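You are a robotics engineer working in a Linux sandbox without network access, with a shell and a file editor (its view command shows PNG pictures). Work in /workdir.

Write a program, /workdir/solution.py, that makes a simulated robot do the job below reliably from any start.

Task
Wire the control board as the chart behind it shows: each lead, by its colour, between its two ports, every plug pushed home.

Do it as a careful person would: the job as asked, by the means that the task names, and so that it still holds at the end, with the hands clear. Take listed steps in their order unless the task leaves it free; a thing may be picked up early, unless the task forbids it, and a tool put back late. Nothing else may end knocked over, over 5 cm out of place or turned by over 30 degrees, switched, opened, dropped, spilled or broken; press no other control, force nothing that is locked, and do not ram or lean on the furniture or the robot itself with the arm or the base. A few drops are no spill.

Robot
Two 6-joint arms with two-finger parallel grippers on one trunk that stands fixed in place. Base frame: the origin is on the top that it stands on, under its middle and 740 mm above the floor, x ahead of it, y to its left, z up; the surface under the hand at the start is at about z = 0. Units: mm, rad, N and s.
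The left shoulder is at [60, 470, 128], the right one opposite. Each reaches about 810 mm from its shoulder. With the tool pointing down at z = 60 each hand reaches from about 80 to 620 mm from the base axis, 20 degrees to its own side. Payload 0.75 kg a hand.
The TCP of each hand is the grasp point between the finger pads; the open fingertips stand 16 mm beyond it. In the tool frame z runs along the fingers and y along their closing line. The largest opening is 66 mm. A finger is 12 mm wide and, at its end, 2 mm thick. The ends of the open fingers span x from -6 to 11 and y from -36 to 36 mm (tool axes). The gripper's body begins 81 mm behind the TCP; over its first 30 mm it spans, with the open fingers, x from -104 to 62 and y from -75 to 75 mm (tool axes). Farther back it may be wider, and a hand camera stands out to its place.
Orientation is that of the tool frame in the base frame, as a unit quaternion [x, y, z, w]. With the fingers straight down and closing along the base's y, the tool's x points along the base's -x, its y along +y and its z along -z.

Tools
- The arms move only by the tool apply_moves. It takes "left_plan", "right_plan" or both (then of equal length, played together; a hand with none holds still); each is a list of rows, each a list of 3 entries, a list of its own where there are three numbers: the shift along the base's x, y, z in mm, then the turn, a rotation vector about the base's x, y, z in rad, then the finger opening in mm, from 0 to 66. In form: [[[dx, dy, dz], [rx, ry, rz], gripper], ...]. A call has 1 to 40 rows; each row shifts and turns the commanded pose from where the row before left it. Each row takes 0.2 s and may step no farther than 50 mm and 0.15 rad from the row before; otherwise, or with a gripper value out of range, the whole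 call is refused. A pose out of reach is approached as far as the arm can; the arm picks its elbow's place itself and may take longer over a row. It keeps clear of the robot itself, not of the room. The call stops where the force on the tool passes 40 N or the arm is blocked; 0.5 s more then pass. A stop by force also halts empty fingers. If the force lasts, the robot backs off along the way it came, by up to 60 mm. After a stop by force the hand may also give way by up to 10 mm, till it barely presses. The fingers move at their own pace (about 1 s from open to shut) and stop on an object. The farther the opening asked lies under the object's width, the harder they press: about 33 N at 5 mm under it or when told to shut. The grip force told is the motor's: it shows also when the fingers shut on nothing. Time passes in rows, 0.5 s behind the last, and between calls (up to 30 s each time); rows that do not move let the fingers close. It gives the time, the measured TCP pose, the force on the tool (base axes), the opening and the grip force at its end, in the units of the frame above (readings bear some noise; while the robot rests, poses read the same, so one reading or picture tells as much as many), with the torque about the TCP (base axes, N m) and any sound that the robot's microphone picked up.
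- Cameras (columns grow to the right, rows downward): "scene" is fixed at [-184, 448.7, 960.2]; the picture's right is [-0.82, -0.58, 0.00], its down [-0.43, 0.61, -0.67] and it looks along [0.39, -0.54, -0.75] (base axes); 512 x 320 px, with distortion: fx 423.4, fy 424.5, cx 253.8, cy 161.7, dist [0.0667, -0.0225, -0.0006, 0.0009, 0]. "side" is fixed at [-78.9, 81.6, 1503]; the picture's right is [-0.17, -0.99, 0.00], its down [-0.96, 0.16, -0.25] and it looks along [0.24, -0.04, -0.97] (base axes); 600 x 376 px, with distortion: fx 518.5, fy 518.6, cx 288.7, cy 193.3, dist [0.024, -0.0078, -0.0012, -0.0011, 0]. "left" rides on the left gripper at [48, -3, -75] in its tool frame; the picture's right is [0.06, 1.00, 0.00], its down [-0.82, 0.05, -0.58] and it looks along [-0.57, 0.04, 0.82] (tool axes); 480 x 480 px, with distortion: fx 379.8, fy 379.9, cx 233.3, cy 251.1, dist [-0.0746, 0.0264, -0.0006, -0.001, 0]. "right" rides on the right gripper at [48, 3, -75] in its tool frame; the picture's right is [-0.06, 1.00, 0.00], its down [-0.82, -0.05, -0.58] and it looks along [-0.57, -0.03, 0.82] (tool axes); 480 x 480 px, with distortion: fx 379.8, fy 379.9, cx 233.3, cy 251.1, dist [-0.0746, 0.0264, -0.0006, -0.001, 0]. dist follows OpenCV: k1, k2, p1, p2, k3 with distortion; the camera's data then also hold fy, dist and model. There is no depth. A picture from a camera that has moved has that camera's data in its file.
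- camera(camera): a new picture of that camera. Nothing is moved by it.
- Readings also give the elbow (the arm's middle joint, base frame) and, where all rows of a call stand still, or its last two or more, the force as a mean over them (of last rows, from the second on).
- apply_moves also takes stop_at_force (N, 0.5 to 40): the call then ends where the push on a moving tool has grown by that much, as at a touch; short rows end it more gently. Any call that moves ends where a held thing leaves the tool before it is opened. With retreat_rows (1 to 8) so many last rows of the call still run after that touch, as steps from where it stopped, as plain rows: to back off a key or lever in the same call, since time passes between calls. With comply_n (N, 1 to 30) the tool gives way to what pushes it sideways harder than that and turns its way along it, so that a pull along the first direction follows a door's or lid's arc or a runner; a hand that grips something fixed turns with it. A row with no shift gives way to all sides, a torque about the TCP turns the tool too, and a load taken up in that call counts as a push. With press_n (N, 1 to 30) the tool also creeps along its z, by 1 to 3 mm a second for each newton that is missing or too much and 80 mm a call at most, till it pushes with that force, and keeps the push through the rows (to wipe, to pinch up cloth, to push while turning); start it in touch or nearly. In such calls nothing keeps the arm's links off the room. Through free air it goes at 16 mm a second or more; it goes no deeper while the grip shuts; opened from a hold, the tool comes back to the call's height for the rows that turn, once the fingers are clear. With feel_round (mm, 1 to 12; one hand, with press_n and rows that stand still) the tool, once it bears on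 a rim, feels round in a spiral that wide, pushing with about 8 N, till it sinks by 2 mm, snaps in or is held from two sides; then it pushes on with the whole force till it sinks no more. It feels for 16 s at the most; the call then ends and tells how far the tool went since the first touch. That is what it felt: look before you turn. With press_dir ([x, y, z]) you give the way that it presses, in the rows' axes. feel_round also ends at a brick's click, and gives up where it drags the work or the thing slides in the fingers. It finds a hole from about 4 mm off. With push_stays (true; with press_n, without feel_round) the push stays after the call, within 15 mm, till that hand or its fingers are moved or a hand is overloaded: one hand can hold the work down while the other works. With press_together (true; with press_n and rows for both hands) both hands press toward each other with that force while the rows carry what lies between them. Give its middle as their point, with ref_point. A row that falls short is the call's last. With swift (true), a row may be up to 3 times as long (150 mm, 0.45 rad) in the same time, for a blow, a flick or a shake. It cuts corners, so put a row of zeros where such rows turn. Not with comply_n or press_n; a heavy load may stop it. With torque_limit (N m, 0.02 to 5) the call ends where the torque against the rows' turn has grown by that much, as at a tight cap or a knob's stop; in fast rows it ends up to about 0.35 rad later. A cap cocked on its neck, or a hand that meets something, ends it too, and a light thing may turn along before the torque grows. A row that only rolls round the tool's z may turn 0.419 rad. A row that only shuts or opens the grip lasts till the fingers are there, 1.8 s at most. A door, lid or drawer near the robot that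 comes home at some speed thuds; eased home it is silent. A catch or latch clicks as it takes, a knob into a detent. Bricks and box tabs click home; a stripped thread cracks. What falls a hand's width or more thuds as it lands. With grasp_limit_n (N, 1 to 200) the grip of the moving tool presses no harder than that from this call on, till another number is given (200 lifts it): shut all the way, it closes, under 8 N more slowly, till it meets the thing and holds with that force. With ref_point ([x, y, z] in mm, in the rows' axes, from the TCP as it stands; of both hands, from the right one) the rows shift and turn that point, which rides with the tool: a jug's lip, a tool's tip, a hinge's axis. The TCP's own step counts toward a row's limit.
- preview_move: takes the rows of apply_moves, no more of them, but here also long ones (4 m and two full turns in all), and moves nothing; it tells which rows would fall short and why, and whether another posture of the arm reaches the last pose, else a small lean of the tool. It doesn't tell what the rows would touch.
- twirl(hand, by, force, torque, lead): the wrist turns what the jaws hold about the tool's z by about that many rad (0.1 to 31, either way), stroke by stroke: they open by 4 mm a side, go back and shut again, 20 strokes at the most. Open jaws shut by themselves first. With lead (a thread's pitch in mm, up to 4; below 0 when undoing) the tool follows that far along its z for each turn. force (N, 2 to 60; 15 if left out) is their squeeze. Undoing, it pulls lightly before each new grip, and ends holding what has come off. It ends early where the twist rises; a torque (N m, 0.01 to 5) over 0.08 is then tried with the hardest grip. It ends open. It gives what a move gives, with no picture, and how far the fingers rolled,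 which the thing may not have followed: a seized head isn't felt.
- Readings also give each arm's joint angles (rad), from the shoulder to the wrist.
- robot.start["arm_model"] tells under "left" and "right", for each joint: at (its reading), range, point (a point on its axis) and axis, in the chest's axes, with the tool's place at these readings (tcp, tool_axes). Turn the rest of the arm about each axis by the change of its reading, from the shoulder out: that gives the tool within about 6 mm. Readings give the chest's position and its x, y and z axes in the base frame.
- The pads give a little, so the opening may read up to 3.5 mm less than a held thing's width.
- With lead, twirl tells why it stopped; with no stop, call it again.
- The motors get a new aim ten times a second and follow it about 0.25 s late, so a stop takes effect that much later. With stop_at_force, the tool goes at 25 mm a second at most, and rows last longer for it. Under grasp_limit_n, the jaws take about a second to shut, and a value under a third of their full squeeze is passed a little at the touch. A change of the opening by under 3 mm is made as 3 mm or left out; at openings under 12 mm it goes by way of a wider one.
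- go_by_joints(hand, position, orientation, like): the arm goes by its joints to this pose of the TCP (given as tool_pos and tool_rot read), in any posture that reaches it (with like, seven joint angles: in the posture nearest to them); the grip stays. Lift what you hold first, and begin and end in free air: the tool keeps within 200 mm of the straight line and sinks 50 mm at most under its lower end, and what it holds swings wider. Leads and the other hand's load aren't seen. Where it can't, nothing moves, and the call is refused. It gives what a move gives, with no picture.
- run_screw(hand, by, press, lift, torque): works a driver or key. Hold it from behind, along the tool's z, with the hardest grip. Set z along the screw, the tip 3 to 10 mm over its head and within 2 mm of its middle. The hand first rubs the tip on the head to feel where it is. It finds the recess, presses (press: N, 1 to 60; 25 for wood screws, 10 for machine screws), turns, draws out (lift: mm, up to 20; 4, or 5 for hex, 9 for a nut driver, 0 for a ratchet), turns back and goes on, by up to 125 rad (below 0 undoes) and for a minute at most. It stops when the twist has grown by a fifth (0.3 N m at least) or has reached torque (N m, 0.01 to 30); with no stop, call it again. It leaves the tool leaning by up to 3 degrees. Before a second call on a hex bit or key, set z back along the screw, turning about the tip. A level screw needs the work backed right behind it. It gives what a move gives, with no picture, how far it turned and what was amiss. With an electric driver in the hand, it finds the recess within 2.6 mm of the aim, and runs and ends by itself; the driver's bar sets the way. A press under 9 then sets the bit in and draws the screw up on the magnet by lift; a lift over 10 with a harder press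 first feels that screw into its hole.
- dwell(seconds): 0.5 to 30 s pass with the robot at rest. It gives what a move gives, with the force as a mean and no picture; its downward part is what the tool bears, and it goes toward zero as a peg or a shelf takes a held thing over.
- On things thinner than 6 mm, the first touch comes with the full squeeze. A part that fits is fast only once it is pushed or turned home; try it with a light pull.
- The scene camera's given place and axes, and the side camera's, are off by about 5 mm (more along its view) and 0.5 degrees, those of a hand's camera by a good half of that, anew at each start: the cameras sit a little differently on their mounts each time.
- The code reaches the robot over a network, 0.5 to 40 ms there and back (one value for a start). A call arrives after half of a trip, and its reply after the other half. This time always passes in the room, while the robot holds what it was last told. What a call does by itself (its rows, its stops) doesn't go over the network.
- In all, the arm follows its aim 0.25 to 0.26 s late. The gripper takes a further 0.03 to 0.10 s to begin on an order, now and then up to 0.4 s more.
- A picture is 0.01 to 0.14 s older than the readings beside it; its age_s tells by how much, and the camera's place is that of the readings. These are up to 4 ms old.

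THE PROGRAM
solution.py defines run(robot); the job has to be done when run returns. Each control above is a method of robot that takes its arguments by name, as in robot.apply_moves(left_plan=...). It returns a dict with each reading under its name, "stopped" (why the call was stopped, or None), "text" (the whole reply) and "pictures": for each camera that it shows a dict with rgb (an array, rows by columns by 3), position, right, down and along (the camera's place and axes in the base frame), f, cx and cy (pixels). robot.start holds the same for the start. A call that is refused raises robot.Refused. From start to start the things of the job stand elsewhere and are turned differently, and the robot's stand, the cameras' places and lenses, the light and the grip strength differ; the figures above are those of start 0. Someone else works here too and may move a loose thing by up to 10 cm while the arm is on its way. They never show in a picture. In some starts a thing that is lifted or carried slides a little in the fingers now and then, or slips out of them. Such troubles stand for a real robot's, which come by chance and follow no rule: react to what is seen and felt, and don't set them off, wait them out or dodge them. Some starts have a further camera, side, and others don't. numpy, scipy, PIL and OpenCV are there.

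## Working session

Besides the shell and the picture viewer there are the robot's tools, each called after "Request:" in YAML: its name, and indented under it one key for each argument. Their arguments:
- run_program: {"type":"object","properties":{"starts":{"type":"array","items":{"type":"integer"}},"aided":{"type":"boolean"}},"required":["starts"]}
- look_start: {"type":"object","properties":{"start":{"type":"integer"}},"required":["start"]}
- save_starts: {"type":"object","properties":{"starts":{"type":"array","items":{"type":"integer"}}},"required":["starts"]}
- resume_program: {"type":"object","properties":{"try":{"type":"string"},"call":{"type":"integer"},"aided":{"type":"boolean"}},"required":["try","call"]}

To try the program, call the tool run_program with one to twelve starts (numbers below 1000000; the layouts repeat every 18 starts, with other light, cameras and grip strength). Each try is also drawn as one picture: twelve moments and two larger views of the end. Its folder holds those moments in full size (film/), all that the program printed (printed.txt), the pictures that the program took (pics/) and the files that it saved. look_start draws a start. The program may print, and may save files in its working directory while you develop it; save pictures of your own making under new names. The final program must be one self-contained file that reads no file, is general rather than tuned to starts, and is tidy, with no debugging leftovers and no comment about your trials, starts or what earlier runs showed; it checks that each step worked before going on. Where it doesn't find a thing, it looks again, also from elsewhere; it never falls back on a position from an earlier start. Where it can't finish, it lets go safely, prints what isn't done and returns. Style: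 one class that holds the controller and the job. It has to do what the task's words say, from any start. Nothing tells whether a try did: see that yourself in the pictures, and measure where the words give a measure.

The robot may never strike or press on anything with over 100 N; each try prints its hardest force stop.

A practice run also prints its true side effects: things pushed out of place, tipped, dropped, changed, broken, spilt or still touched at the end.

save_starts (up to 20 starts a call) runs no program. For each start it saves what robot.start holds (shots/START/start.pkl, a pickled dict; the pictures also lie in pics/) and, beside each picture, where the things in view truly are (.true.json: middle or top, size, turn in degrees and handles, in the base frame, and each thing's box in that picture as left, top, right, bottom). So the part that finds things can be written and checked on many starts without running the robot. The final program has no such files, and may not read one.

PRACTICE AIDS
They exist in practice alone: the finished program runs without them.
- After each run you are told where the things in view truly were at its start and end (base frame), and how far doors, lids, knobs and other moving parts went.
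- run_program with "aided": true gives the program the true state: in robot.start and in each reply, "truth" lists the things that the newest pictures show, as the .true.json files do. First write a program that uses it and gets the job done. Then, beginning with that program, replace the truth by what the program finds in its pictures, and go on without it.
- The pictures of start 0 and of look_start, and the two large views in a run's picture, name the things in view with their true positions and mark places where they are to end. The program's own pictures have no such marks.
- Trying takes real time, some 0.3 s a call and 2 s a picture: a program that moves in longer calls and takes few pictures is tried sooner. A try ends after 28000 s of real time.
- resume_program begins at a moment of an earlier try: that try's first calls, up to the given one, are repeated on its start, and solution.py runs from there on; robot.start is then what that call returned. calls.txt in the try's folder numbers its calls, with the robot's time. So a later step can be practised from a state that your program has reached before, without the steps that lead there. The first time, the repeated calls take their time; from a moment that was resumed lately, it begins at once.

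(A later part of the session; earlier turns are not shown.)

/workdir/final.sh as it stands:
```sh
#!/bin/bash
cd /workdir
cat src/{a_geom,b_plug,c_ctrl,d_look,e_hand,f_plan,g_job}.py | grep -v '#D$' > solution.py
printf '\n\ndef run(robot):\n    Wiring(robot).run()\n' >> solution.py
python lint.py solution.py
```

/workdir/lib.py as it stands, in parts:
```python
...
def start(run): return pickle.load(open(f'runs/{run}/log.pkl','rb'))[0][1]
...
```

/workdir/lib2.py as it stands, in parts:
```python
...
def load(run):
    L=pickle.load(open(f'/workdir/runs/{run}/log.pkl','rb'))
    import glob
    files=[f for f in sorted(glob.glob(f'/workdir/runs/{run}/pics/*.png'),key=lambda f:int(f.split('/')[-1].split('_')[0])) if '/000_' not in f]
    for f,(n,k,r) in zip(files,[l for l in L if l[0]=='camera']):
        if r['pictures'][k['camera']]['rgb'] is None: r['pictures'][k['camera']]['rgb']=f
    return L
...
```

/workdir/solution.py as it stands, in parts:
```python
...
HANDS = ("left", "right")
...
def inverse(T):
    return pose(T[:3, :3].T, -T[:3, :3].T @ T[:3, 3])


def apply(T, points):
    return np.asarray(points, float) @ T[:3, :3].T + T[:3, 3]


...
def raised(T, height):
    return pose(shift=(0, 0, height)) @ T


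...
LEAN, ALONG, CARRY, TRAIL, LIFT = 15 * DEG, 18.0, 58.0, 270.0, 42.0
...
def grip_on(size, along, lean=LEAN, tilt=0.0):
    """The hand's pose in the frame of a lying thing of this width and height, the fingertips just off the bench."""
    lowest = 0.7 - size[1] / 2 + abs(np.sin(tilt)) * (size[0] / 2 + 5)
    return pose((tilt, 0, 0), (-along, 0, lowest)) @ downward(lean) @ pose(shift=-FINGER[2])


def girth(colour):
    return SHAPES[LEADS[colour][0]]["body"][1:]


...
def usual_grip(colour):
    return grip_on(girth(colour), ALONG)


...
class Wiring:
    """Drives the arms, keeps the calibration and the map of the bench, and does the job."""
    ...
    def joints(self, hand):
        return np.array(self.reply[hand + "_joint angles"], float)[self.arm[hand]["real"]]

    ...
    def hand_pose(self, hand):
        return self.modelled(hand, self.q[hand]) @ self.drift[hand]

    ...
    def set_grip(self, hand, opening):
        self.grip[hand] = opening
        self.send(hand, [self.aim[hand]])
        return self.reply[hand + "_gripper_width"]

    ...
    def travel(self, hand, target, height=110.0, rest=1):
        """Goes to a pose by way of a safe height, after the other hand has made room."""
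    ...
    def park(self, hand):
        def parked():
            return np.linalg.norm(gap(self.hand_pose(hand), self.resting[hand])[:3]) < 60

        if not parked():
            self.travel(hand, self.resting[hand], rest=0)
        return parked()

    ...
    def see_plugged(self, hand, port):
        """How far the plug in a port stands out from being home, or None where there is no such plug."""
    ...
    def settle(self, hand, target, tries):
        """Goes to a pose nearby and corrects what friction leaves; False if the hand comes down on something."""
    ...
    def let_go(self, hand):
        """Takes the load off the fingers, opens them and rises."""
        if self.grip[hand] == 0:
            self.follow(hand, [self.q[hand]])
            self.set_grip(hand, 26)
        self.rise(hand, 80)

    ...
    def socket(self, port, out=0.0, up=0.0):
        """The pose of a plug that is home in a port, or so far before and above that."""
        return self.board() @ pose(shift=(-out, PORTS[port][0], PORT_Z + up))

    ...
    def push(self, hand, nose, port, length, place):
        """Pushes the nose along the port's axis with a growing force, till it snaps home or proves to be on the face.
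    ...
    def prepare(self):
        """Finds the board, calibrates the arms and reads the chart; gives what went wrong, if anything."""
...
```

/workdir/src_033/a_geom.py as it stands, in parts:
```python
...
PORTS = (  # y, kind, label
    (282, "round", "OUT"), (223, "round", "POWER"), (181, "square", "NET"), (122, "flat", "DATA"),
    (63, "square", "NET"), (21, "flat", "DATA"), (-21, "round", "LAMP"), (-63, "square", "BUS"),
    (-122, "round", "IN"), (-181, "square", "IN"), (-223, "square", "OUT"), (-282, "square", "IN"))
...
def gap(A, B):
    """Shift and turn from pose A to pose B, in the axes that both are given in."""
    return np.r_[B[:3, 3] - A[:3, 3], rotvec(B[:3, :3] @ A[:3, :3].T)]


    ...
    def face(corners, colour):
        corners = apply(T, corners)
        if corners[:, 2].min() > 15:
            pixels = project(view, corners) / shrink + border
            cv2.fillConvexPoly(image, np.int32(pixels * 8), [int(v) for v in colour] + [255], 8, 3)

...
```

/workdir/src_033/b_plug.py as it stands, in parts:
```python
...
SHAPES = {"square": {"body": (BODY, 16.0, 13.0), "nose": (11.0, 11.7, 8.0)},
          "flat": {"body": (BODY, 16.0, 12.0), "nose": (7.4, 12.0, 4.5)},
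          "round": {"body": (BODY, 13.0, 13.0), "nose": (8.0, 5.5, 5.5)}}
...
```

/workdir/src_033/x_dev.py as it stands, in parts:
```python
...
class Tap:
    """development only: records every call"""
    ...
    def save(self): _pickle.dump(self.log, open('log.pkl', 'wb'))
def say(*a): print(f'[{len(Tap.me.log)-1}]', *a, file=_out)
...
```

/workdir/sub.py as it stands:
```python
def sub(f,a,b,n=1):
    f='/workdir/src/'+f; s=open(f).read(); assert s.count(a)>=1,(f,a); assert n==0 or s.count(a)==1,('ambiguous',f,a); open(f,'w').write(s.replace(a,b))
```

```bash
cd /workdir && awk '$1>=395 && $1<=520 {printf "%s:%s%s ", $1, $2, ($4=="camera"?"C":"")}' runs/033_start1008/calls.txt; echo; python - <<'EOF'
import cv2, numpy as np, glob
fs=[f for f in sorted(glob.glob('/workdir/runs/033_start1008/pics/*.png'),key=lambda f:int(f.split('/')[-1].split('_')[0])) if '/000_' not in f]
calls=[l.split() for l in open('/workdir/runs/033_start1008/calls.txt')]
cams=[int(c[0]) for c in calls if c[3]=='camera']
print(len(fs),len(cams))
ims=[]
for f,c in zip(fs,cams):
    if 415<=c<=515:
        im=cv2.resize(cv2.imread(f),(200,200),interpolation=cv2.INTER_AREA); cv2.putText(im,str(c),(3,14),0,.5,(0,255,255)); ims.append(im)
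while len(ims)%7: ims.append(np.zeros_like(ims[0]))
cv2.imwrite('/workdir/v/a.png',np.vstack([np.hstack(ims[i:i+7]) for i in range(0,len(ims),7)]))
EOF
cat src/h_resume.py; cat src/e15.py | head -40
```

```text
395:600.6 396:600.6C 397:604.2 398:610.8 399:610.8C 400:615.3 401:615.3C 402:617.5 403:617.5C 404:618.7 405:619.6 406:620.5 407:621.5 408:621.5C 409:622.8 410:623.9 411:623.9C 412:629.1 413:630.4 414:630.4C 415:631.6 416:632.5 417:632.5C 418:633.5 419:634.4 420:635.3 421:636.2 422:637.4 423:638.5 424:639.2 425:640.3 426:640.3C 427:641.5 428:642.6 429:642.6C 430:643.6 431:644.5 432:645.4 433:646.3 434:647.2 435:648.4 436:649.5 437:650.6 438:651.7 439:652.5 440:653.4 441:654.3 442:655.6 443:655.6C 444:659.2 445:659.2C 446:663.0 447:666.9 448:666.9C 449:670.1 450:670.1C 451:677.2 452:677.2C 453:679.5 454:679.5C 455:680.9 456:681.8 457:682.7 458:682.7C 459:683.8 460:684.9 461:684.9C 462:689.9 463:691.2 464:691.2C 465:692.3 466:693.4 467:693.4C 468:694.4 469:695.3 470:696.4 471:697.5 472:698.6 473:699.7 474:700.9 475:701.6 476:702.9 477:703.8 478:705.6 479:705.6C 480:709.1 481:709.1C 482:712.0 483:712.0C 484:718.6 485:718.6C 486:720.6 487:720.6C 488:721.9 489:722.8 490:722.8C 491:723.8 492:725.0 493:725.0C 494:729.9 495:731.2 496:731.2C 497:732.3 498:733.4 499:733.4C 500:734.3 501:735.2 502:736.2 503:737.1 504:738.2 505:739.3 506:740.4 507:741.5 508:742.2 509:743.2 510:744.1 511:745.6 512:745.6C 513:748.3 514:748.3C 515:751.9 516:751.9C 517:755.5 518:759.5 519:759.5C 520:764.6 
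174 174


def restore(robot):
    import gzip, glob
    now = robot.start
    name, idx = [(n, i) for n, i in SOURCES if any(l.startswith(f'{i} ') and abs(float(l.split()[1]) - now['t']) < 3 for l in open(f'/workdir/runs/{n}/calls.txt'))][0]
    L = _pickle.load(open(f'/workdir/runs/{name}/log.pkl', 'rb')); m = [m for m in _pickle.load(gzip.open(f'/workdir/runs/{name}/maps.pkl.gz')) if m['i'] == idx][0]
    if m['tone'].ndim < 3: m['tone'] = cv2.imdecode(m['tone'], 1).astype(int) - 128; m['seen'] = cv2.imdecode(m['seen'], 0) > 0
    tap = Tap(robot); tap.start = L[0][2]; tap.log[0] = L[0]
    w = Wiring(tap); w.reply = now; w.state = m['state']; w.located = True; w.doubt *= 0.02
    for h in HANDS:
        n = [r['note'] for c, k, r in L[:idx + 1] if c == 'camera' and k['camera'] == h][-1]
        w.mount[h] = n['mount']; w.q[h] = w.joints(h); w.aim[h] = n['aim'] if h == L[idx][1].get('camera') else w.q[h].copy(); w.grip[h] = round(now[h + '_gripper_width'])
    w.chart = dict(red=[0, 1], blue=[2, 4], white=[3, 5], orange=[6, 8], yellow=[7, 9], green=[10, 11]); w.plugged = dict(m['plugged']); w.latched = set(w.plugged)
    w.lay_out_bench(); w.tone = (m['tone'] / np.float32(40)).astype(np.float32); w.slant = np.where(m['seen'], 0.5, np.inf); w.take_stock()
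    return tap, w, name
def run(robot):
    import gzip, traceback
    tap, w, name = restore(robot)
    try:
        experiment(w, name); say('END')
    except Exception as e:
        say('CRASH', repr(e), ' '.join(f'{f.name}:{f.lineno}' for f in traceback.extract_tb(e.__traceback__)))
    tap.save()
    with gzip.open('maps.pkl.gz', 'wb', 1) as f: _pickle.dump(MAPS, f)
def roll_scores(view, colour, plug):
    w, h = girth(colour); out = []
    for roll in np.arange(-90, 90, 15) * DEG:
        z = (abs(np.sin(roll)) * (w - 3.7) + abs(np.cos(roll)) * (h - 3.7)) / 2 + 1.85
        level = inverse(view['eye']) @ flat(*plug[:2, 3], z, heading(plug))
        g, s = max((search_plug(view, level @ pose(shift=MIDDLE) @ flat(0, 0, 0, yaw * DEG) @ pose(shift=-MIDDLE) @ pose((roll, 0, 0)), colour, np.zeros((1, 3)),
                                grid(np.arange(-9, 10, 1.5), np.arange(-4, 4.1, 1), [0]) @ pose((roll, 0, 0))[:3, :3]) for yaw in (-8, -4, 0, 4, 8)), key=lambda x: x[1])
        T, share = fit_plug(view, g, colour, spread(3, 3, 3, 5, 6, 4), g)
        rows = find_outline(view, T, colour, 2)
        if len(rows) == 0: continue
        res = np.sum((project(view, apply(T, rows[:, :3])) - rows[:, 3:5]) * rows[:, 5:7], 1)
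        out.append((int(np.sum(np.abs(res) < .6)), T))
    return max(out, key=lambda x: x[0])
def measure(w, colour, hand, tag):
    w.stale |= w.extent(colour); w.look_for(colour); dump(w); plug = w.loose[colour][0]
    for flip in (0, np.pi):
        if w.reaches(hand, raised(plug @ flat(0, 0, 0, flip) @ usual_grip(colour), 50)) is not None: break
    view = w.hover(hand, plug @ pose(shift=MIDDLE) @ flat(0, 0, 0, flip) @ pose(shift=-MIDDLE) @ usual_grip(colour)); n, T = roll_scores(view, colour, plug); note(plug=T, col=colour, stage=tag); T = view['eye'] @ T
    roll = np.arctan2(T[2, 1], T[2, 2])
    say('* ' + tag, 'roll', round(roll / DEG), 'n', n, degs(offset(inverse(w.board()) @ lying(T, colour)))[[0, 1, 5]], 'z', round(body_middle(T)[2], 1), 't', w.reply['t'])
    return lying(T, colour), roll
def take(w, colour, hand, plug, tilt=0):
    w.grip[hand] = 26; grip = grip_on(girth(colour), ALONG, LEAN, tilt)
    ok = all(w.settle(hand, raised(plug @ grip, over), tries) for over, tries in ((18, 1), (7, 1), (0, 3)))
    say('* take', ok, w.set_grip(hand, 0)); return grip
SOURCES = [('026_start57', 609), ('026_start63', 1128)]
def relay(w, hand, colour, plug, port, swing, more, short):
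    root = w.socket(port) @ flat(-BODY - BOOT, 0, 0, np.pi)
    goal = root @ flat(0, 0, 0, swing * DEG) @ flat(CABLE - short, 0, 0, more * DEG) @ pose(shift=(BOOT + BODY, 0, 0)); goal = lying(goal, colour)
    for flip, lean in ((0, LEAN), (0, 0), (np.pi, LEAN), (np.pi, 0)):
        grip = pose(shift=MIDDLE) @ flat(0, 0, 0, flip) @ grip_on(girth(colour), 4, lean)
        turn = wrap(heading(goal) - heading(root)) - wrap(heading(plug) - heading(root))
        st = [raised(plug, 36)]; st += glide(st[0], raised(goal, 36)[:3, 3], turn)
        path = [T @ grip for T in [plug, *st, raised(goal, 6)]]
        if w.feasible(hand, path): break
    else: say('* no relay', swing, more); return False
    w.grip[hand] = 26; w.travel(hand, raised(path[0], 50))
    ok = all(w.settle(hand, raised(path[0], over), tries) for over, tries in ((18, 1), (7, 1), (0, 3)))
    say('* take', ok, w.set_grip(hand, 0)); w.go(hand, *path[1:], pace=18); w.let_go(hand); return True
def experiment(w, name):
    colour, hand, port = {'026_start57': ('green', 'right', 11), '026_start63': ('yellow', 'right', 9)}[name]
    plug, roll = measure(w, colour, hand, 'start')
    w.tried[colour].append(('rolled', plug)); w.tried[colour].append(('rolled', plug))
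    take(w, colour, hand, plug); w.tip_over(hand, colour, plug); w.let_go(hand); plug, roll = measure(w, colour, hand, 'tipped')
    for swing, more, short in ((-30, 0, 25), (0, 0, 25), (0, 60, 45), (25, 50, 50), (-20, -70, 50), (-50, -60, 40)):
        if relay(w, hand, colour, plug, port, swing, more, short): plug, roll = measure(w, colour, hand, f'after {swing} {more}')
```

View /workdir/v/a.png

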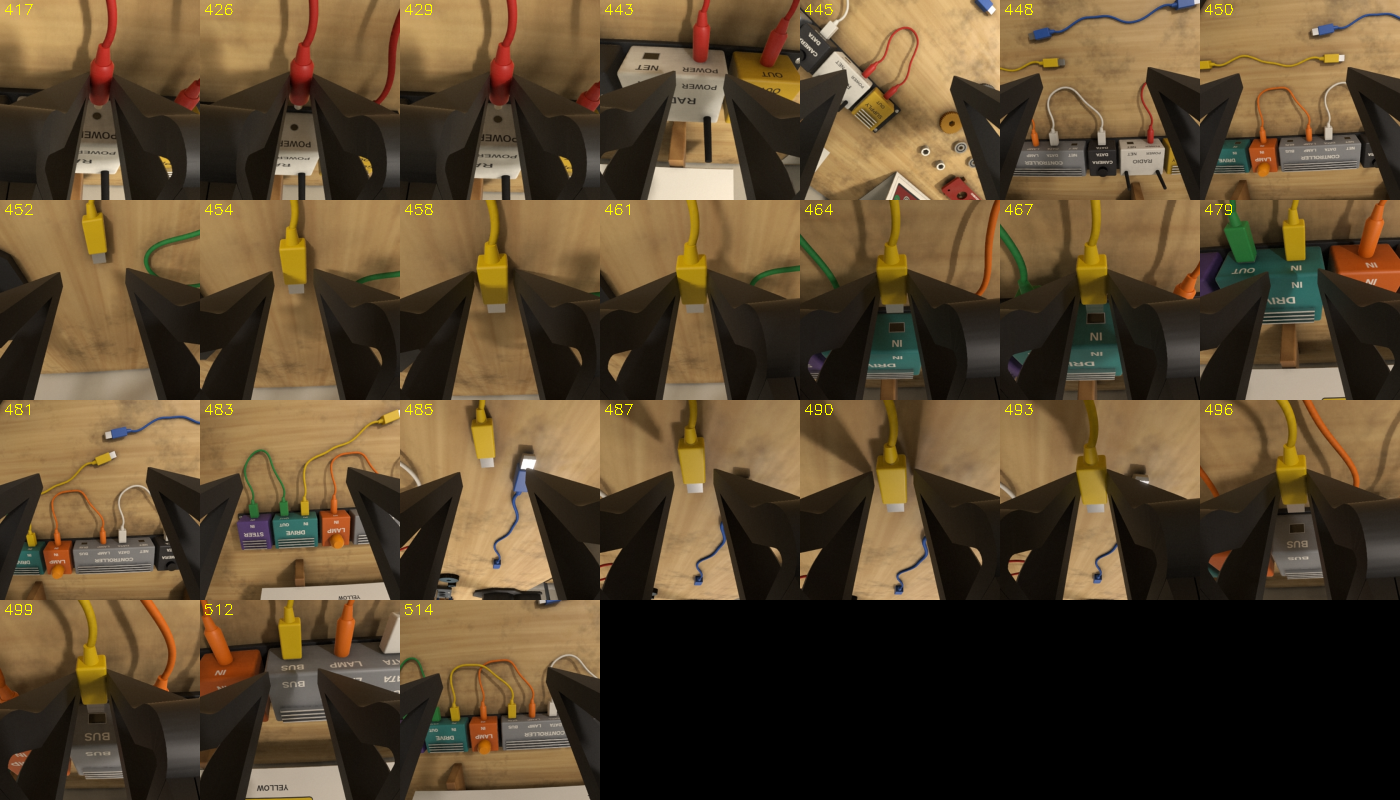

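Request:
save_starts:
  starts: [1008]

```text
shots/1008: start.pkl, pics/000_scene.true.json, pics/000_right.true.json, pics/000_left.true.json, pics/000_side.true.json
```

```bash
cd /workdir && cat build.sh && cat > src/e20.py <<'EOF'


def run(robot):
    import traceback
    now = robot.start
    tap = Tap(robot); tap.start = _pickle.load(open('/workdir/shots/1008/start.pkl', 'rb'))
    try:
        w = Wiring(tap); w.reply = now
        for h in HANDS: w.q[h] = w.joints(h); w.aim[h] = w.q[h].copy()
        w.chart = dict(red=[0, 1], blue=[2, 4], white=[3, 5], orange=[6, 8], yellow=[7, 9], green=[10, 11])
        w.plugged = {p: c for c, ps in w.chart.items() for p in ps}
        say('* prepare', w.prepare())
        hand = 'right'
        def look(port):
            w.travel(hand, raised(w.socket(port) @ usual_grip('yellow'), 45), 90, 0)
            out = w.see_plugged(hand, port); say('* out', port, out, [t['centre'] for t in tap.truth if t['name'] == 'yellow plug']); return out
        look(9); out = look(7)
        grip, length, port = grip_on(girth('yellow'), ALONG + 2), 11.0, 7
        for _ in range(2):
            w.grip[hand] = 25
            if all(w.settle(hand, raised(w.socket(port, out) @ grip, over), 2) for over in (18, 0)):
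                nose = apply(inverse(w.hand_pose(hand)) @ w.socket(port, out), (length, 0, 0))
                w.set_grip(hand, 0); say('* pushed', w.push(hand, nose, port, length, np.zeros(3)), 'snaps', w.snaps)
            w.let_go(hand); out = look(7)
        w.let_go(hand); w.park(hand)
    except Exception as e:
        say('CRASH', repr(e), ' '.join(f'{f.name}:{f.lineno}' for f in traceback.extract_tb(e.__traceback__)))
    tap.save()
EOF
./build.sh && cat src/e20.py >> solution.py && python -c "import ast;ast.parse(open('solution.py').read())"
```

```text
#!/bin/sh
cd /workdir && cat src/a_geom.py src/b_plug.py src/c_ctrl.py src/d_look.py src/e_hand.py src/f_plan.py src/g_job.py src/x_dev.py > solution.py && python -m py_compile solution.py
```

Request:
resume_program:
  try: "033_start1008"
  call: 623
  aided: true

```text
start 1008: the program ran to its end; ended at 1015 s after 82 calls; force stops 0; side effects: none; picture: runs/035_start1008/film.png
truly, at the start (base frame, mm): red lead middle [329.0, -38.0, 3.0]; red plug middle [325.0, 93.0, 6.0], turned 2.0 degrees; red plug middle [333.0, -168.0, 6.0], turned -178.0 degrees; blue lead middle [178.0, -41.0, 3.0]; blue plug middle [159.0, 90.0, 7.0], turned 8.0 degrees; blue plug middle [197.0, -172.0, 7.0], turned -172.0 degrees; white lead middle [378.0, -72.0, 3.0]; white plug middle [366.0, 58.0, 6.0], turned 5.0 degrees; white plug middle [389.0, -202.0, 6.0], turned -175.0 degrees; orange lead middle [346.0, -389.0, 3.0]; orange plug middle [346.0, -259.0, 6.0], turned 0.0 degrees; orange plug middle [345.0, -520.0, 6.0], turned 180.0 degrees; yellow lead middle [248.0, -290.0, 3.0]; yellow plug middle [250.0, -158.0, 7.0], turned -1.0 degrees; yellow plug middle [246.0, -423.0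, 7.0], turned 179.0 degrees; green lead middle [305.0, -408.0, 3.0]
truly, at the end (base frame, mm): red lead middle [334.0, 50.0, 15.0]; red plug middle [406.0, 92.0, 24.0], turned -89.0 degrees; red plug middle [406.0, 33.0, 24.0], turned -88.0 degrees; blue lead middle [338.0, -75.0, 17.0]; blue plug middle [407.0, -9.0, 24.0], turned -90.0 degrees; blue plug middle [408.0, -127.0, 24.0], turned -90.0 degrees; white lead middle [336.0, -127.0, 16.0]; white plug middle [406.0, -68.0, 24.0], turned -90.0 degrees; white plug middle [405.0, -169.0, 24.0], turned -90.0 degrees; orange lead middle [336.0, -268.0, 14.0]; orange plug middle [406.0, -211.0, 24.0], turned -90.0 degrees; orange plug middle [406.0, -312.0, 24.0], turned -90.0 degrees; yellow lead middle [338.0, -320.0, 17.0]; yellow plug middle [408.0, -253.0, 24.0], turned -90.0 degrees; yellow plug middle [408.0, -371.0, 24.0], turned -90.0 degrees; green lead middle [332.0, -451.0, 16.0]
```

```bash
cd /workdir && cp final_033.py solution.py && sed -n '/prepare/,$p' runs/035_start1008/out.txt | sed -e 's/array(//g' -e 's/  */ /g' | cut -c1-150; grep -h -o '!! heard: [a-z ,]*' runs/03[012]_start*/out.txt | sort | uniq -c
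```

```text
[40] * prepare None
[43] plugged 9 1.0 [ 0.3 -0.3 0.1 0.2 1.1 -0.1]
[43] * out 9 -0.342185083988781 [[406.0, -253.0, 24.0], [408.0, -371.0, 24.0]]
[46] plugged 7 1.0 [-0.5 -0.5 0. 0.4 1. -1. ]
[46] * out 7 0.4860255916808427 [[406.0, -253.0, 24.0], [408.0, -371.0, 24.0]]
[51] push 4 [10.3 0.3 -0.7] [-5.4, -0.6, 6.1]
[52] push 8 [10.3 0.2 -0.7] [-8.9, -1.6, 3.3]
[53] push 12 [11.3 0.2 -1.1] [-9.4, 0.0, -0.1]
[54] push 16 [11.3 0.3 -1.1] [-13.1, 3.1, 3.1]
[55] push 20 [11.3 0.3 -1.1] [-18.0, 2.2, 3.3]
[56] push 24 [11.4 0.5 -1.1] [-20.3, 2.5, 1.1]
[57] push 28 [11.6 0.3 -1. ] [-24.9, 3.1, -1.0]
[57] * pushed 11.637072415702821 snaps 0
[63] plugged 7 1.0 [ 0.7 -0.5 -0.1 0.7 0.4 0. ]
[63] * out 7 -0.6730058986811827 [[408.0, -253.0, 24.0], [408.0, -371.0, 24.0]]
[69] push 4 [11.5 -0.1 0.1] [-5.1, -0.9, 2.9]
[70] push 8 [11.6 -0.3 0.1] [-8.8, -1.3, 3.8]
[71] push 12 [11.3 -0.1 0.1] [-10.9, 1.4, 6.1]
[72] push 16 [11.8 0.1 0.3] [-15.0, -0.4, 5.1]
[73] push 20 [11.5 -0.2 0.2] [-19.8, -0.1, 5.0]
[74] push 24 [11.7 -0.4 0.3] [-25.9, -1.2, 3.0]
[75] push 28 [11.7 -0.4 0.3] [-29.1, -1.1, 4.1]
[75] * pushed 11.731115168775155 snaps 0
[81] plugged 7 1.0 [ 0.6 -0.4 -0.1 0. 1. -0.2]
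[81] * out 7 -0.5879470310349859 [[408.0, -253.0, 24.0], [408.0, -371.0, 24.0]]
      9 !! heard: pop
    437 !! heard: snap
      2 !! heard: snap row 
```

```bash
cd /workdir && cat > t_snap.py <<'EOF'
import glob, re, numpy as np
from lib2 import *
rows=[]
num=r'\s*([-\d.]+)'
for d in sorted(glob.glob('runs/03[012]_start*')):
    lines=open(d+'/out.txt').read().split('\n')
    for k,l in enumerate(lines):
        if 'heard: snap' in l:
            m=re.search(r'push (\d+) \['+num*3+r'\s*\] \[([-\d.]+), ([-\d.]+), ([-\d.]+)\]',lines[k+1])
            if not m: print('?',d,l,lines[k+1][:80]); continue
            prev=re.search(r'push (\d+) \['+num*3+r'\s*\] \[([-\d.]+), ([-\d.]+), ([-\d.]+)\]',lines[k-1])
            nx=[re.search(r'plugged (\d+) ([\d.]+) \['+num,x) for x in lines[k+1:k+8]]; nx=[x for x in nx if x]
            if not nx: continue
            port=int(nx[0][1]); kind=PORTS[port][1]; L=SHAPES[kind]['nose'][0]
            F=np.array([float(m[i]) for i in (5,6,7)])
            rows.append((kind,int(m[1]),float(m[2])-L,-F[0],np.linalg.norm(F),float(nx[0][3]),d[5:],port,float(prev[2])-L if prev else np.nan,'FORCE' in l))
for kind in ('square','flat','round'):
    R=[r for r in rows if r[0]==kind]; a=np.array([r[1:6] for r in R])
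    print(kind,len(R))
    for j,n in enumerate(('step','over','Fx','|F|','seen')): print('  ',n,np.percentile(a[:,j],[0,2,10,25,50,75,90,98,100]))
    for r in sorted(R,key=lambda r:r[5])[:8]: print('     ',r[1:4],round(r[4],1),r[5:])
print([r for r in rows if r[-1]])
EOF
python t_snap.py; grep -h -B7 -A3 'FORCE' runs/03[012]_start*/out.txt | sed -e 's/  */ /g' | cut -c1-110
```

```text
? runs/031_start114 [531]       !! heard: snap [535]    plugged 2 1.0 [-0.7  0.3  0.1  0.3  1.8  0.6]
square 216
   step [ 8. 12. 16. 16. 20. 20. 24. 28. 28.]
   over [-1.  -0.7  0.2  0.7  1.1  1.4  1.7  2.1  2.8]
   Fx [-0.8  12.6  13.8  16.08 19.6  22.1  24.25 26.8  32.  ]
   |F| [ 3.82 13.15 14.48 16.98 20.56 23.02 25.13 28.32 32.4 ]
   seen [-0.5 -0.4  0.   0.1  0.4  0.5  0.7  0.9  1. ]
      (16, 0.40000000000000036, np.float64(13.6)) 13.7 (-0.5, '030_start106', 9, -3.7, False)
      (16, -1.0, np.float64(15.0)) 15.9 (-0.5, '030_start106', 2, -4.5, False)
      (16, 0.09999999999999964, np.float64(13.6)) 14.5 (-0.5, '031_start122', 11, -3.2, False)
      (16, -0.09999999999999964, np.float64(13.2)) 13.7 (-0.4, '030_start105', 9, -4.0, False)
      (20, 0.1999999999999993, np.float64(15.1)) 16.6 (-0.4, '030_start112', 9, -3.4000000000000004, False)
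      (16, -0.6999999999999993, np.float64(14.8)) 16.5 (-0.4, '032_start144', 9, -4.0, False)
      (16, -0.09999999999999964, np.float64(13.3)) 13.8 (-0.3, '031_start113', 9, -3.8, False)
      (16, -0.09999999999999964, np.float64(14.9)) 15.6 (-0.3, '031_start114', 9, -3.7, False)
flat 75
   step [12. 12. 12. 16. 16. 16. 20. 20. 24.]
   over [-1.2  -0.75 -0.2   0.1   0.6   0.8   1.1   1.45  1.7 ]
   Fx [-4.4   9.32 13.64 15.4  18.9  21.15 23.36 25.64 27.7 ]
   |F| [ 5.55 11.99 15.03 16.49 19.76 22.06 25.49 29.08 31.31]
   seen [-0.6  -0.55 -0.1   0.1   0.2   0.2   0.3   0.35  0.4 ]
      (20, 0.5999999999999996, np.float64(15.6)) 16.0 (-0.6, '030_start105', 5, -3.3000000000000007, False)
      (20, -0.5, np.float64(13.7)) 15.5 (-0.6, '031_start129', 5, -4.300000000000001, False)
      (16, -0.7000000000000002, np.float64(15.2)) 15.5 (-0.5, '030_start107', 3, -4.7, False)
      (16, -0.8000000000000007, np.float64(14.1)) 14.8 (-0.4, '030_start108', 5, -4.7, False)
      (12, -1.2000000000000002, np.float64(14.7)) 16.5 (-0.2, '031_start118', 5, -4.300000000000001, False)
      (16, -0.40000000000000036, np.float64(16.9)) 17.4 (-0.2, '031_start127', 3, -4.6000000000000005, False)
      (12, 0.5999999999999996, np.float64(-4.4)) 5.6 (-0.2, '032_start161', 5, -5.6000000000000005, True)
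      (16, -0.20000000000000018, np.float64(14.2)) 14.6 (-0.1, '031_start121', 5, -4.7, False)
round 147
   step [12. 12. 12. 16. 16. 20. 20. 28. 28.]
   over [-1.2  -0.8   0.06  0.6   1.    1.45  2.2   4.96  8.9 ]
   Fx [10.9  11.98 13.3  15.55 19.1  21.5  23.7  28.33 34.1 ]
   |F| [11.04 12.86 14.23 16.2  19.67 22.05 24.27 30.28 35.66]
   seen [-1.2  -0.1   0.3   0.5   0.7   1.    1.3   1.61  1.8 ]
      (24, 4.4, np.float64(34.1)) 35.7 (-1.2, '030_start110', 1, 0.5999999999999996, False)
      (28, 4.199999999999999, np.float64(34.0)) 34.5 (-1.0, '031_start113', 6, -0.5999999999999996, False)
      (28, 8.899999999999999, np.float64(29.8)) 31.0 (-0.1, '031_start115', 6, 2.5999999999999996, False)
      (20, 3.0999999999999996, np.float64(28.2)) 30.2 (-0.1, '031_start119', 6, -3.5999999999999996, False)
      (16, 0.40000000000000036, np.float64(14.1)) 14.7 (0.0, '032_start155', 6, -2.7, False)
      (20, -0.20000000000000018, np.float64(14.6)) 15.1 (0.0, '032_start160', 0, -4.4, False)
      (16, 0.0, np.float64(20.5)) 20.8 (0.1, '030_start108', 6, -4.0, False)
      (16, -0.2999999999999998, np.float64(14.5)) 15.0 (0.1, '031_start114', 8, -4.0, False)
[('square', 20, 0.5999999999999996, np.float64(-0.8), np.float64(3.818376618407357), 0.1, '030_start108', 2, -1.0999999999999996, True), ('flat', 12, 0.5999999999999996, np.float64(-4.4), np.float64(5.550675634551167), -0.2, '032_start161', 5, -5.6000000000000005, True)]
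[673] marks 6
[674] crept 0 [-4.2 -2.4 -1. ]
[675] crept 0 [-0.5 -0.6 0.7]
[676] push 4 [ 2.4 -0.1 -0.4] [-10.8, -11.4, -0.4]
[677] push 8 [ 6.6 -0.6 -1.1] [-14.8, -14.2, -0.1]
[678] push 12 [ 7.9 -0.4 -0.8] [-22.8, -18.4, 1.9]
[679] push 16 [ 9.9 0.1 -0.2] [-26.0, -18.0, 1.9]
[680] !! heard: snap row 3 (right hand): FORCE at 40 N ; 
[680] push 20 [11.6 -0.1 -0.7] [0.8, 0.5, 3.7]
[685] plugged 2 1.0 [ 0.1 0.1 0.1 0.5 1.1 -2.1]
[687] ORDER {'orange': 172}
--
[171] !! heard: snap
[171] push 12 [ 6.2 0.1 -0.2] [-14.7, 7.3, -1.5]
[176] plugged 5 0.87 [-0.2 0.2 0.1 -0.2 0.5 -0.3]
[181] LEAD white [array([-103.9, 243.5, 71.6])] t 277.2
[181] SHIFT 63 left 5.0 620.2824390096865 [-117.9 192.6 -144.7 139.1 -153.3 207.2] 89.52458919564197
[190] pinched 0.0
[194] pinched 0.0
[195] !! row 1 (left hand): FORCE at 40 N ; 
[202] LEAD white [array([-90.5, 245.4, 83.6])] t 316.3
[202] SHIFT 61 left 5.0 515.3044276227295 [ -97.6 192.8 -155.3 132.5 -178.8 200. ] 99.56843986312997
[210] pinched 2.0
--
[429] push 16 [ 8.2 -1.1 -0.7] [-16.9, 0.5, -1.2]
[430] !! heard: snap
[430] push 20 [12. -0.8 -0.2] [-15.8, 1.9, -8.0]
[435] plugged 10 0.86 [ 0.5 0.1 -0.1 0.3 1. -0.9]
[439] ORDER {'blue': np.float64(229.0), 'yellow': np.float64(256.0)}
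[442] LEAD blue [array([-215.8, 10.3, -89.9]), array([-242.4, 303.9, 90.1])] t 670.4
[442] SHIFT 46 left 16.0 inf [-242.3 289.4 -216.3 268.9 -216.3 283.4] 89.99999999999999
[450] !! row 1 (left hand): FORCE at 40 N ; 
[450] pinched 14.8
[460] LEAD blue [array([-216.8, -8.7, -89.9]), array([-215.8, 282.4, 90.1])] t 707.2
[460] WIRE 55 left 2 0 [-215.8 282.4 -200. 207.4 -202.4 13. ]
--
[193] marks 5
[194] crept 0 [-2.1 1.1 0.3]
[195] crept 0 [-1.1 0.4 1. ]
[196] crept 0 [-1.1 0.4 1. ]
[197] crept 0 [-1.2 0.6 -0.2]
[198] push 4 [ 0.9 -1. 1.3] [-9.0, 4.8, 5.9]
[199] push 8 [1.8 0.3 0.1] [-26.7, 25.6, 5.8]
[200] !! heard: snap row 3 (left hand): FORCE at 40 N ; 
[200] push 12 [8. 0.6 0.4] [4.4, -1.9, -2.8]
[205] plugged 5 0.83 [-0.2 -0.2 0.1 -0.3 1.1 2.5]
[209] LEAD white [array([-88.5, 223. , 71.7])] t 322.6
```

```bash
cd /workdir && grep -l 'FORCE' runs/03[012]_start*/out.txt; python - <<'EOF'
import pickle,glob,numpy as np
np.set_printoptions(suppress=True,precision=1,linewidth=200)
for d in sorted(glob.glob('/workdir/runs/03[012]_start*')):
    t=open(d+'/out.txt').read()
    if 'row 1 (left hand): FORCE' not in t and 'row 1 (right hand): FORCE' not in t: continue
    L=pickle.load(open(d+'/log.pkl','rb'))
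    for i,(n,k,r) in enumerate(L):
        if n=='apply_moves' and r['stopped'] and 'row 1' in r['text']:
            print(d,i)
            for j in range(i-9,i+3):
                n,k,r=L[j]
                if n!='apply_moves': print('  ',j,n); continue
                h='left' if 'left_plan' in k else 'right'; p=k[h+'_plan']
                print('  ',j,h,len(p),np.sum([x[0] for x in p],0),p[-1][2],'pos',np.array(r[h+'_tool_pos']),'F',np.array(r[h+'_force']),'w',r[h+'_gripper_width'],r['stopped'])
EOF
```

```text
runs/030_start108/out.txt
runs/031_start118/out.txt
runs/031_start127/out.txt
runs/032_start161/out.txt
/workdir/runs/031_start118 195
   186 left 3 [  1.2   1.5 -11.4] 14.0 pos [299.2 151.3  24.9] F [ 0.7 -1.6  3.7] w 13.8 None
   187 left 2 [ 0.6  0.4 -8. ] 14.0 pos [300.8 151.4  19.9] F [-1.6  0.9  8.3] w 13.5 None
   188 left 2 [-1.9 -0.4 -2.5] 14.0 pos [300.8 151.1  19.4] F [-1.5  3.2 12.6] w 13.5 None
   189 left 2 [-1.8  1.4 -2.3] 14.0 pos [300.5 151.3  19.4] F [-1.2  1.9 12.3] w 14.0 None
   190 left 1 [0. 0. 0.] 0.0 pos [301.5 151.9  19.4] F [-0.7  5.1 14.6] w 0.0 None
   191 left 1 [0. 0. 0.] 14.0 pos [300.9 151.4  20.3] F [-1.2  0.1  3.3] w 13.8 None
   192 left 2 [-1.4 -2.1 -4.1] 14.0 pos [300.9 151.   18.8] F [-0.7  4.6 19.9] w 13.8 None
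   193 left 2 [-1.2  0.1 -2.8] 14.0 pos [300.7 151.   18.4] F [-2.   8.7 22.4] w 14.0 None
   194 left 1 [0. 0. 0.] 0.0 pos [303.3 150.1  18.7] F [ 1.1  5.9 18.6] w 0.0 None
   195 left 7 [-27.7 -55.7  42.2] 0.0 pos [301.6 149.8  16.7] F [-1.1  0.5  6. ] w 0.0 stopped in row 1 (left hand): the force on the tool passed its limit at 40 N (the readings are from after the stop); the commanded pose is now the measured one
   196 left 1 [0. 0. 0.] 0.0 pos [301.6 149.8  16.8] F [ 1.2 -0.7  1.7] w 0.0 None
   197 left 1 [0. 0. 0.] 26.0 pos [302.  149.8  16.9] F [ 1.1 -0.4  0.8] w 26.0 None
/workdir/runs/031_start127 450
   441 left 17 [-183.  -299.7   -5.8] 66.0 pos [150.4 105.8 233.8] F [-1.8  5.2 -3.2] w 65.9 None
   442 camera
   443 left 21 [ -15.2  199.  -165.7] 40.0 pos [136.  304.   74.3] F [ 0.  -0.6  2.8] w 40.0 None
   444 camera
   445 left 5 [ -3.1  -1.8 -37.3] 25.0 pos [132.3 301.5  38.4] F [1.  0.  3.1] w 25.2 None
   446 left 3 [  2.2   0.1 -13. ] 25.0 pos [133.  302.3  24.3] F [ 0.1 -0.9  2.9] w 25.2 None
   447 left 2 [ 3.5 -5.4 -4.4] 25.0 pos [134.  302.1  19.2] F [-2.7  9.  15. ] w 24.1 None
   448 left 2 [-1.3 -1.6 -0.5] 25.0 pos [133.9 301.9  19.3] F [-0.9 11.4 16.6] w 24.1 None
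   449 left 2 [-0.4 -0.6 -0.9] 25.0 pos [133.9 301.9  19.3] F [-1.9 12.8 17.5] w 24.1 None
   450 left 1 [0. 0. 0.] 0.0 pos [132.7 300.4  18.9] F [-0.1  0.   6.9] w 14.8 stopped in row 1 (left hand): the force on the tool passed its limit at 40 N (the readings are from after the stop); the commanded pose is now the measured one
   451 left 7 [ 32.2 -20.4  41.1] 0.0 pos [163.  279.8  60.4] F [-2.9  3.6  0.3] w 14.8 None
   452 left 4 [ -2.9   2.  -28.8] 0.0 pos [164.  279.9  35.9] F [ 0.1 -1.2  2.8] w 14.8 None
```

```bash
cd /workdir && python - <<'EOF'
import pickle,glob,numpy as np
np.set_printoptions(suppress=True,precision=1,linewidth=200)
pre=[];air=[];peak=[]
for d in sorted(glob.glob('/workdir/runs/03[012]_start*')):
    L=pickle.load(open(d+'/log.pkl','rb')); last={}
    for i,(n,k,r) in enumerate(L):
        if n!='apply_moves': continue
        h='left' if 'left_plan' in k else 'right'; p=k[h+'_plan']; F=np.array(r[h+'_force'])
        if h in last:
            g,F0,z0=last[h]
            if len(p)==1 and p[0][2]==0 and g>0 and z0<27: pre.append((F0[2],np.linalg.norm(F0),F[2],np.linalg.norm(F),r[h+'_gripper_width']))
        if 9<p[-1][2]<40 and 30<r[h+'_tool_pos'][2]<45 and np.sum([x[0][2] for x in p])<-5: air.append(F[2])
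        last[h]=(p[-1][2],F,r[h+'_tool_pos'][2])
pre=np.array(pre); q=[0,10,25,50,75,90,95,98,100]
print(len(pre)); 
for j,n in enumerate(('Fz before','|F| before','Fz after','|F| after')): print(n,np.percentile(pre[:,j],q))
print('air',len(air),np.percentile(air,q))
print(pre[pre[:,0]>12])
EOF
```

```text
584
Fz before [-4.5 -2.6 -1.1  1.6  3.6  8.8 12.2 15.2 33.6]
|F| before [ 1.2  2.6  3.3  4.7  7.  10.3 13.1 15.9 34.6]
Fz after [-1.6 -0.4  0.2  1.6  6.   9.6 12.4 14.7 28.1]
|F| after [ 0.4  1.5  3.4  5.1  7.3 10.3 12.9 15.4 29.6]
air 618 [-0.9  1.4  2.   2.5  2.9  3.2  3.5  3.8 12.3]
[[15.1 15.5 15.7 16.  14.9]
 [12.6 14.4 12.9 14.3 14.9]
 [14.  14.2 11.7 12.1  0. ]
 [13.3 13.4 15.2 15.4 15. ]
 [13.1 13.5  8.1  8.2 15. ]
 [15.4 15.5  9.7  9.8 15.1]
 [17.5 18.7 11.2 12.6  2.1]
 [13.  13.1 15.3 15.9  2.1]
 [14.7 14.8 14.3 14.4 15. ]
 [27.4 28.1 19.6 20.6 17.4]
 [18.3 18.7 14.5 14.8 11.2]
 [15.  15.6  9.5  9.6 11.6]
 [12.8 13.4 11.9 12.8 15. ]
 [12.3 12.5 14.6 15.5  0. ]
 [22.4 24.1 18.6 19.5  0. ]
 [13.5 15.   5.4  6.7 14.9]
 [15.  15.3 11.6 12.1 15.1]
 [12.6 12.9 16.2 16.5 15.1]
 [12.2 12.5  8.8 10.5 14.8]
 [17.5 21.8  6.9  6.9 14.8]
 [33.6 34.6 28.1 29.6 14.8]
 [13.5 14.2 10.6 11.  14.8]
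 [22.1 24.2 18.8 21.3 14.8]
 [12.2 12.8  5.8  6.6 12.1]
 [15.5 15.7 17.6 17.7 11.3]
 [16.9 17.  12.8 13.  14.8]
 [12.1 12.4 13.2 13.2 14.8]
 [18.  18.6 10.1 10.1 11.3]
 [12.3 16.1 11.6 15.  14.8]
 [13.  13.  12.9 13.  11.3]
 [20.8 21.8 18.  18.2 11.5]
 [13.7 14.4 12.8 13.5 15. ]]
```

```bash
cd /workdir && sed -n '/def push/,/def insert/p' src/e_hand.py && sed -n '/def secure/,$p' src/e_hand.py && sed -n '/def settle/,/def let_go/p' src/e_hand.py
```

```text
    def push(self, hand, nose, port, length, place):
        """Pushes the nose along the port's axis with a growing force, till it snaps home or proves to be on the face.

        Gives how deep it went.
        """
        unloaded, lag = self.aim[hand] - self.slack[hand] - self.q[hand], self.slack[hand][:3]
        wrist, lift, snaps = self.aim[hand][3:], 0.0, self.snaps
        at, J = self.nose_place(hand, nose, port)
        for force in range(4, 29, 4):
            lift += 0.5 * (place[2] - at[2]) * (force > 4)
            way = np.clip(length + 0.7 - at[0], 0.5, 2.5), (place[1] - at[1]) * (at[0] < -0.8), place[2] - at[2] + lift
            aim = np.r_[self.q[hand][:3] + unloaded[:3] + lag + np.linalg.solve(J[:, :3], way), wrist]
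            aim += J[0] / 1000 * force / STIFFNESS
            free = self.send(hand, [(self.aim[hand] + aim) / 2, aim, aim])
            at, J = self.nose_place(hand, nose, port)
            say('   push', force, at, self.reply[hand + '_force'])  #D
            if free:
                self.slack[hand] = aim - self.q[hand] - unloaded
            if self.snaps > snaps:
                self.latched.add(port)
                return length
            if at[0] < 4 and np.abs(at - place)[1:].max() > 2.3:
                return 0
            if not free or (force >= 8 and at[0] < min(force / 4 - 1.2, 3)) or at[0] > length + 3:
                break
        return at[0]

    def insert(self, hand, colour, held, port):
    def secure(self, hand, port):
        """Looks whether the plug in a port is home; if not, or if it wasn't heard to latch, pushes it on."""
        colour = self.plugged[port]
        grip, length = grip_on(girth(colour), ALONG + 2), nose_length(colour)
        for tries_left in (3, 2, 1, 0):
            out = self.see_plugged(hand, port)
            if out is None:
                self.strike(port)
                return False
            home = out < 0.8 and port in self.latched
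            if home or not tries_left:
                return home
            self.grip[hand] = girth(colour)[0] + 9
            if all(self.settle(hand, raised(self.socket(port, out) @ grip, over), 2) for over in (18, 0)):
                nose = apply(inverse(self.hand_pose(hand)) @ self.socket(port, out), (length, 0, 0))
                self.set_grip(hand, 0)
                if self.push(hand, nose, port, length, np.zeros(3)) > length - 0.5:
                    self.latched.add(port)
            self.let_go(hand)
    def settle(self, hand, target, tries):
        """Goes to a pose nearby and corrects what friction leaves; False if the hand comes down on something."""
        for _ in range(tries):
            moved = self.go(hand, target, pace=10, rest=1)
            miss = gap(target, self.hand_pose(hand))[:3]
            if not moved or (miss[2] > 3.2 and self.reply[hand + "_force"][2] > 8):
                say('   blocked', miss, self.reply[hand + '_force'])  #D
                return False
            if np.linalg.norm(miss) < 0.8:
                break
        return True

    def let_go(self, hand):
```

```bash
cd /workdir && python - <<'EOF'
from sub import sub
sub('e_hand.py', '''        """Pushes the nose along the port's axis with a growing force, till it snaps home or proves to be on the face.

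        Gives how deep it went.
        """''', '''        """Pushes the nose along the port's axis with a growing force; gives how deep it went.

        It ends once the plug has snapped in and been pressed firmly to the bottom, or proves to be on the face.
        """''')
sub('e_hand.py', '''            if self.snaps > snaps:
                self.latched.add(port)
                return length
            if at[0] < 4 and np.abs(at - place)[1:].max() > 2.3:
                return 0
            if not free or (force >= 8 and at[0] < min(force / 4 - 1.2, 3)) or at[0] > length + 3:
                break
        return at[0]
''', '''            if self.snaps > snaps:
                self.latched.add(port)
            elif at[0] < 4 and np.abs(at - place)[1:].max() > 2.3:
                return 0
            elif force >= 8 and at[0] < min(force / 4 - 1.2, 3):
                break
            firm = np.linalg.norm(self.reply[hand + "_force"]) > (18 if port in self.latched else 30)
            if firm or not free or at[0] > length + 3:
                break
        return length if self.snaps > snaps else at[0]
''')
sub('e_hand.py', '''            home = out < 0.8 and port in self.latched
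''', '''            home = out < (0.35 if tries_left == 3 else 0.8) and port in self.latched
''')
sub('e_hand.py', '''            miss = gap(target, self.hand_pose(hand))[:3]
            if not moved or (miss[2] > 3.2 and self.reply[hand + "_force"][2] > 8):
''', '''            miss, borne = gap(target, self.hand_pose(hand))[:3], self.reply[hand + "_force"][2]
            if not moved or (miss[2] > 3.2 and borne > 8):
''')
sub('e_hand.py', '''            if np.linalg.norm(miss) < 0.8:
                break
        return True
''', '''            if np.linalg.norm(miss) < 0.8 or borne > 12:
                break
        return True
''')
EOF
grep -h -A14 'heard: snap' runs/031_start135/out.txt | grep -E 'push|plugged|snap' | sed -e 's/  */ /g' | cut -c1-80 | head -5; awk '/\[9[01][0-9]\]|\[9[2-5][0-9]\]/' runs/031_start135/out.txt | grep -E 'push|plugged|heard' | sed -e 's/  */ /g' | cut -c1-80
```

```text
[125] !! heard: snap
[125] push 12 [7.2 0.1 0.1] [-17.9, 5.9, 0.9]
[130] plugged 3 1.0 [ 0.2 0.1 0.2 -0.1 0.9 0.5]
[157] push 4 [ 0.3 0.2 -0.1] [-7.7, 5.1, -0.7]
[160] !! heard: snap
[901] plugged 3 1.0 [ 0.1 -0. 0.2 -0.1 0.8 0.3]
[904] plugged 4 1.0 [0.2 0.4 0.1 0.2 2.2 0.1]
[907] plugged 5 0.84 [ 0. 0.3 0.1 -0.3 0.4 0.2]
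[911] plugged 6 1.0 [ 0.8 0.4 -0. 0. 1.3 0. ]
[914] plugged 7 0.75 [-2.7 -1.2 0.1 -0.1 0.5 7. ]
[920] plugged 7 1.0 [-3.1 -0.9 -0. 0.3 0.2 6.3]
[926] push 4 [ 7.8 -0.1 0.7] [-3.8, -0.7, -3.1]
[927] push 8 [ 8.1 -0.4 0.7] [-7.8, 0.0, -2.5]
[928] push 12 [ 9.9 -1.4 1.1] [-9.4, 1.5, -5.6]
[929] push 16 [10.7 -1.2 1.7] [-15.8, -5.7, -6.0]
[930] push 20 [10.8 -1.2 1.2] [-20.1, -3.2, -4.9]
[931] push 24 [11.1 -1.4 1.3] [-24.7, -1.9, -3.2]
[932] push 28 [11.4 -1. 1.4] [-27.2, 2.7, 0.0]
[937] plugged 7 1.0 [ 0.5 -0.5 0. 0.3 0.9 0.3]
[940] plugged 8 0.54 [ 0.6 -0.1 0. 0. 0.1 -1.1]
[943] plugged 9 1.0 [-0.8 -0.3 0.1 1. 1.1 3.5]
[949] push 4 [10. -0.1 -0.3] [-5.7, 0.4, 6.3]
[950] push 8 [10.5 0.1 -0.1] [-8.0, 1.1, 3.4]
[951] push 12 [11.5 -0.4 0.1] [-9.3, 1.1, -1.4]
[952] push 16 [11.7 -0.7 -0.2] [-15.9, -0.3, -0.3]
[953] push 20 [11.7 -0.8 -0.2] [-20.1, 0.0, 1.2]
[954] push 24 [11.7 -0.7 -0.2] [-26.1, 0.4, 2.3]
[955] push 28 [11.7 -0.7 -0.2] [-29.3, 2.1, 0.6]
```

```bash
cd /workdir && python - <<'EOF'
from sub import sub
sub('e_hand.py', '(18 if port in self.latched else 30)', '(18 if self.snaps > snaps else 30)')
EOF
./final.sh && ./build.sh
```

```text
1962 lines; longest 120 ; over 120: 0
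```

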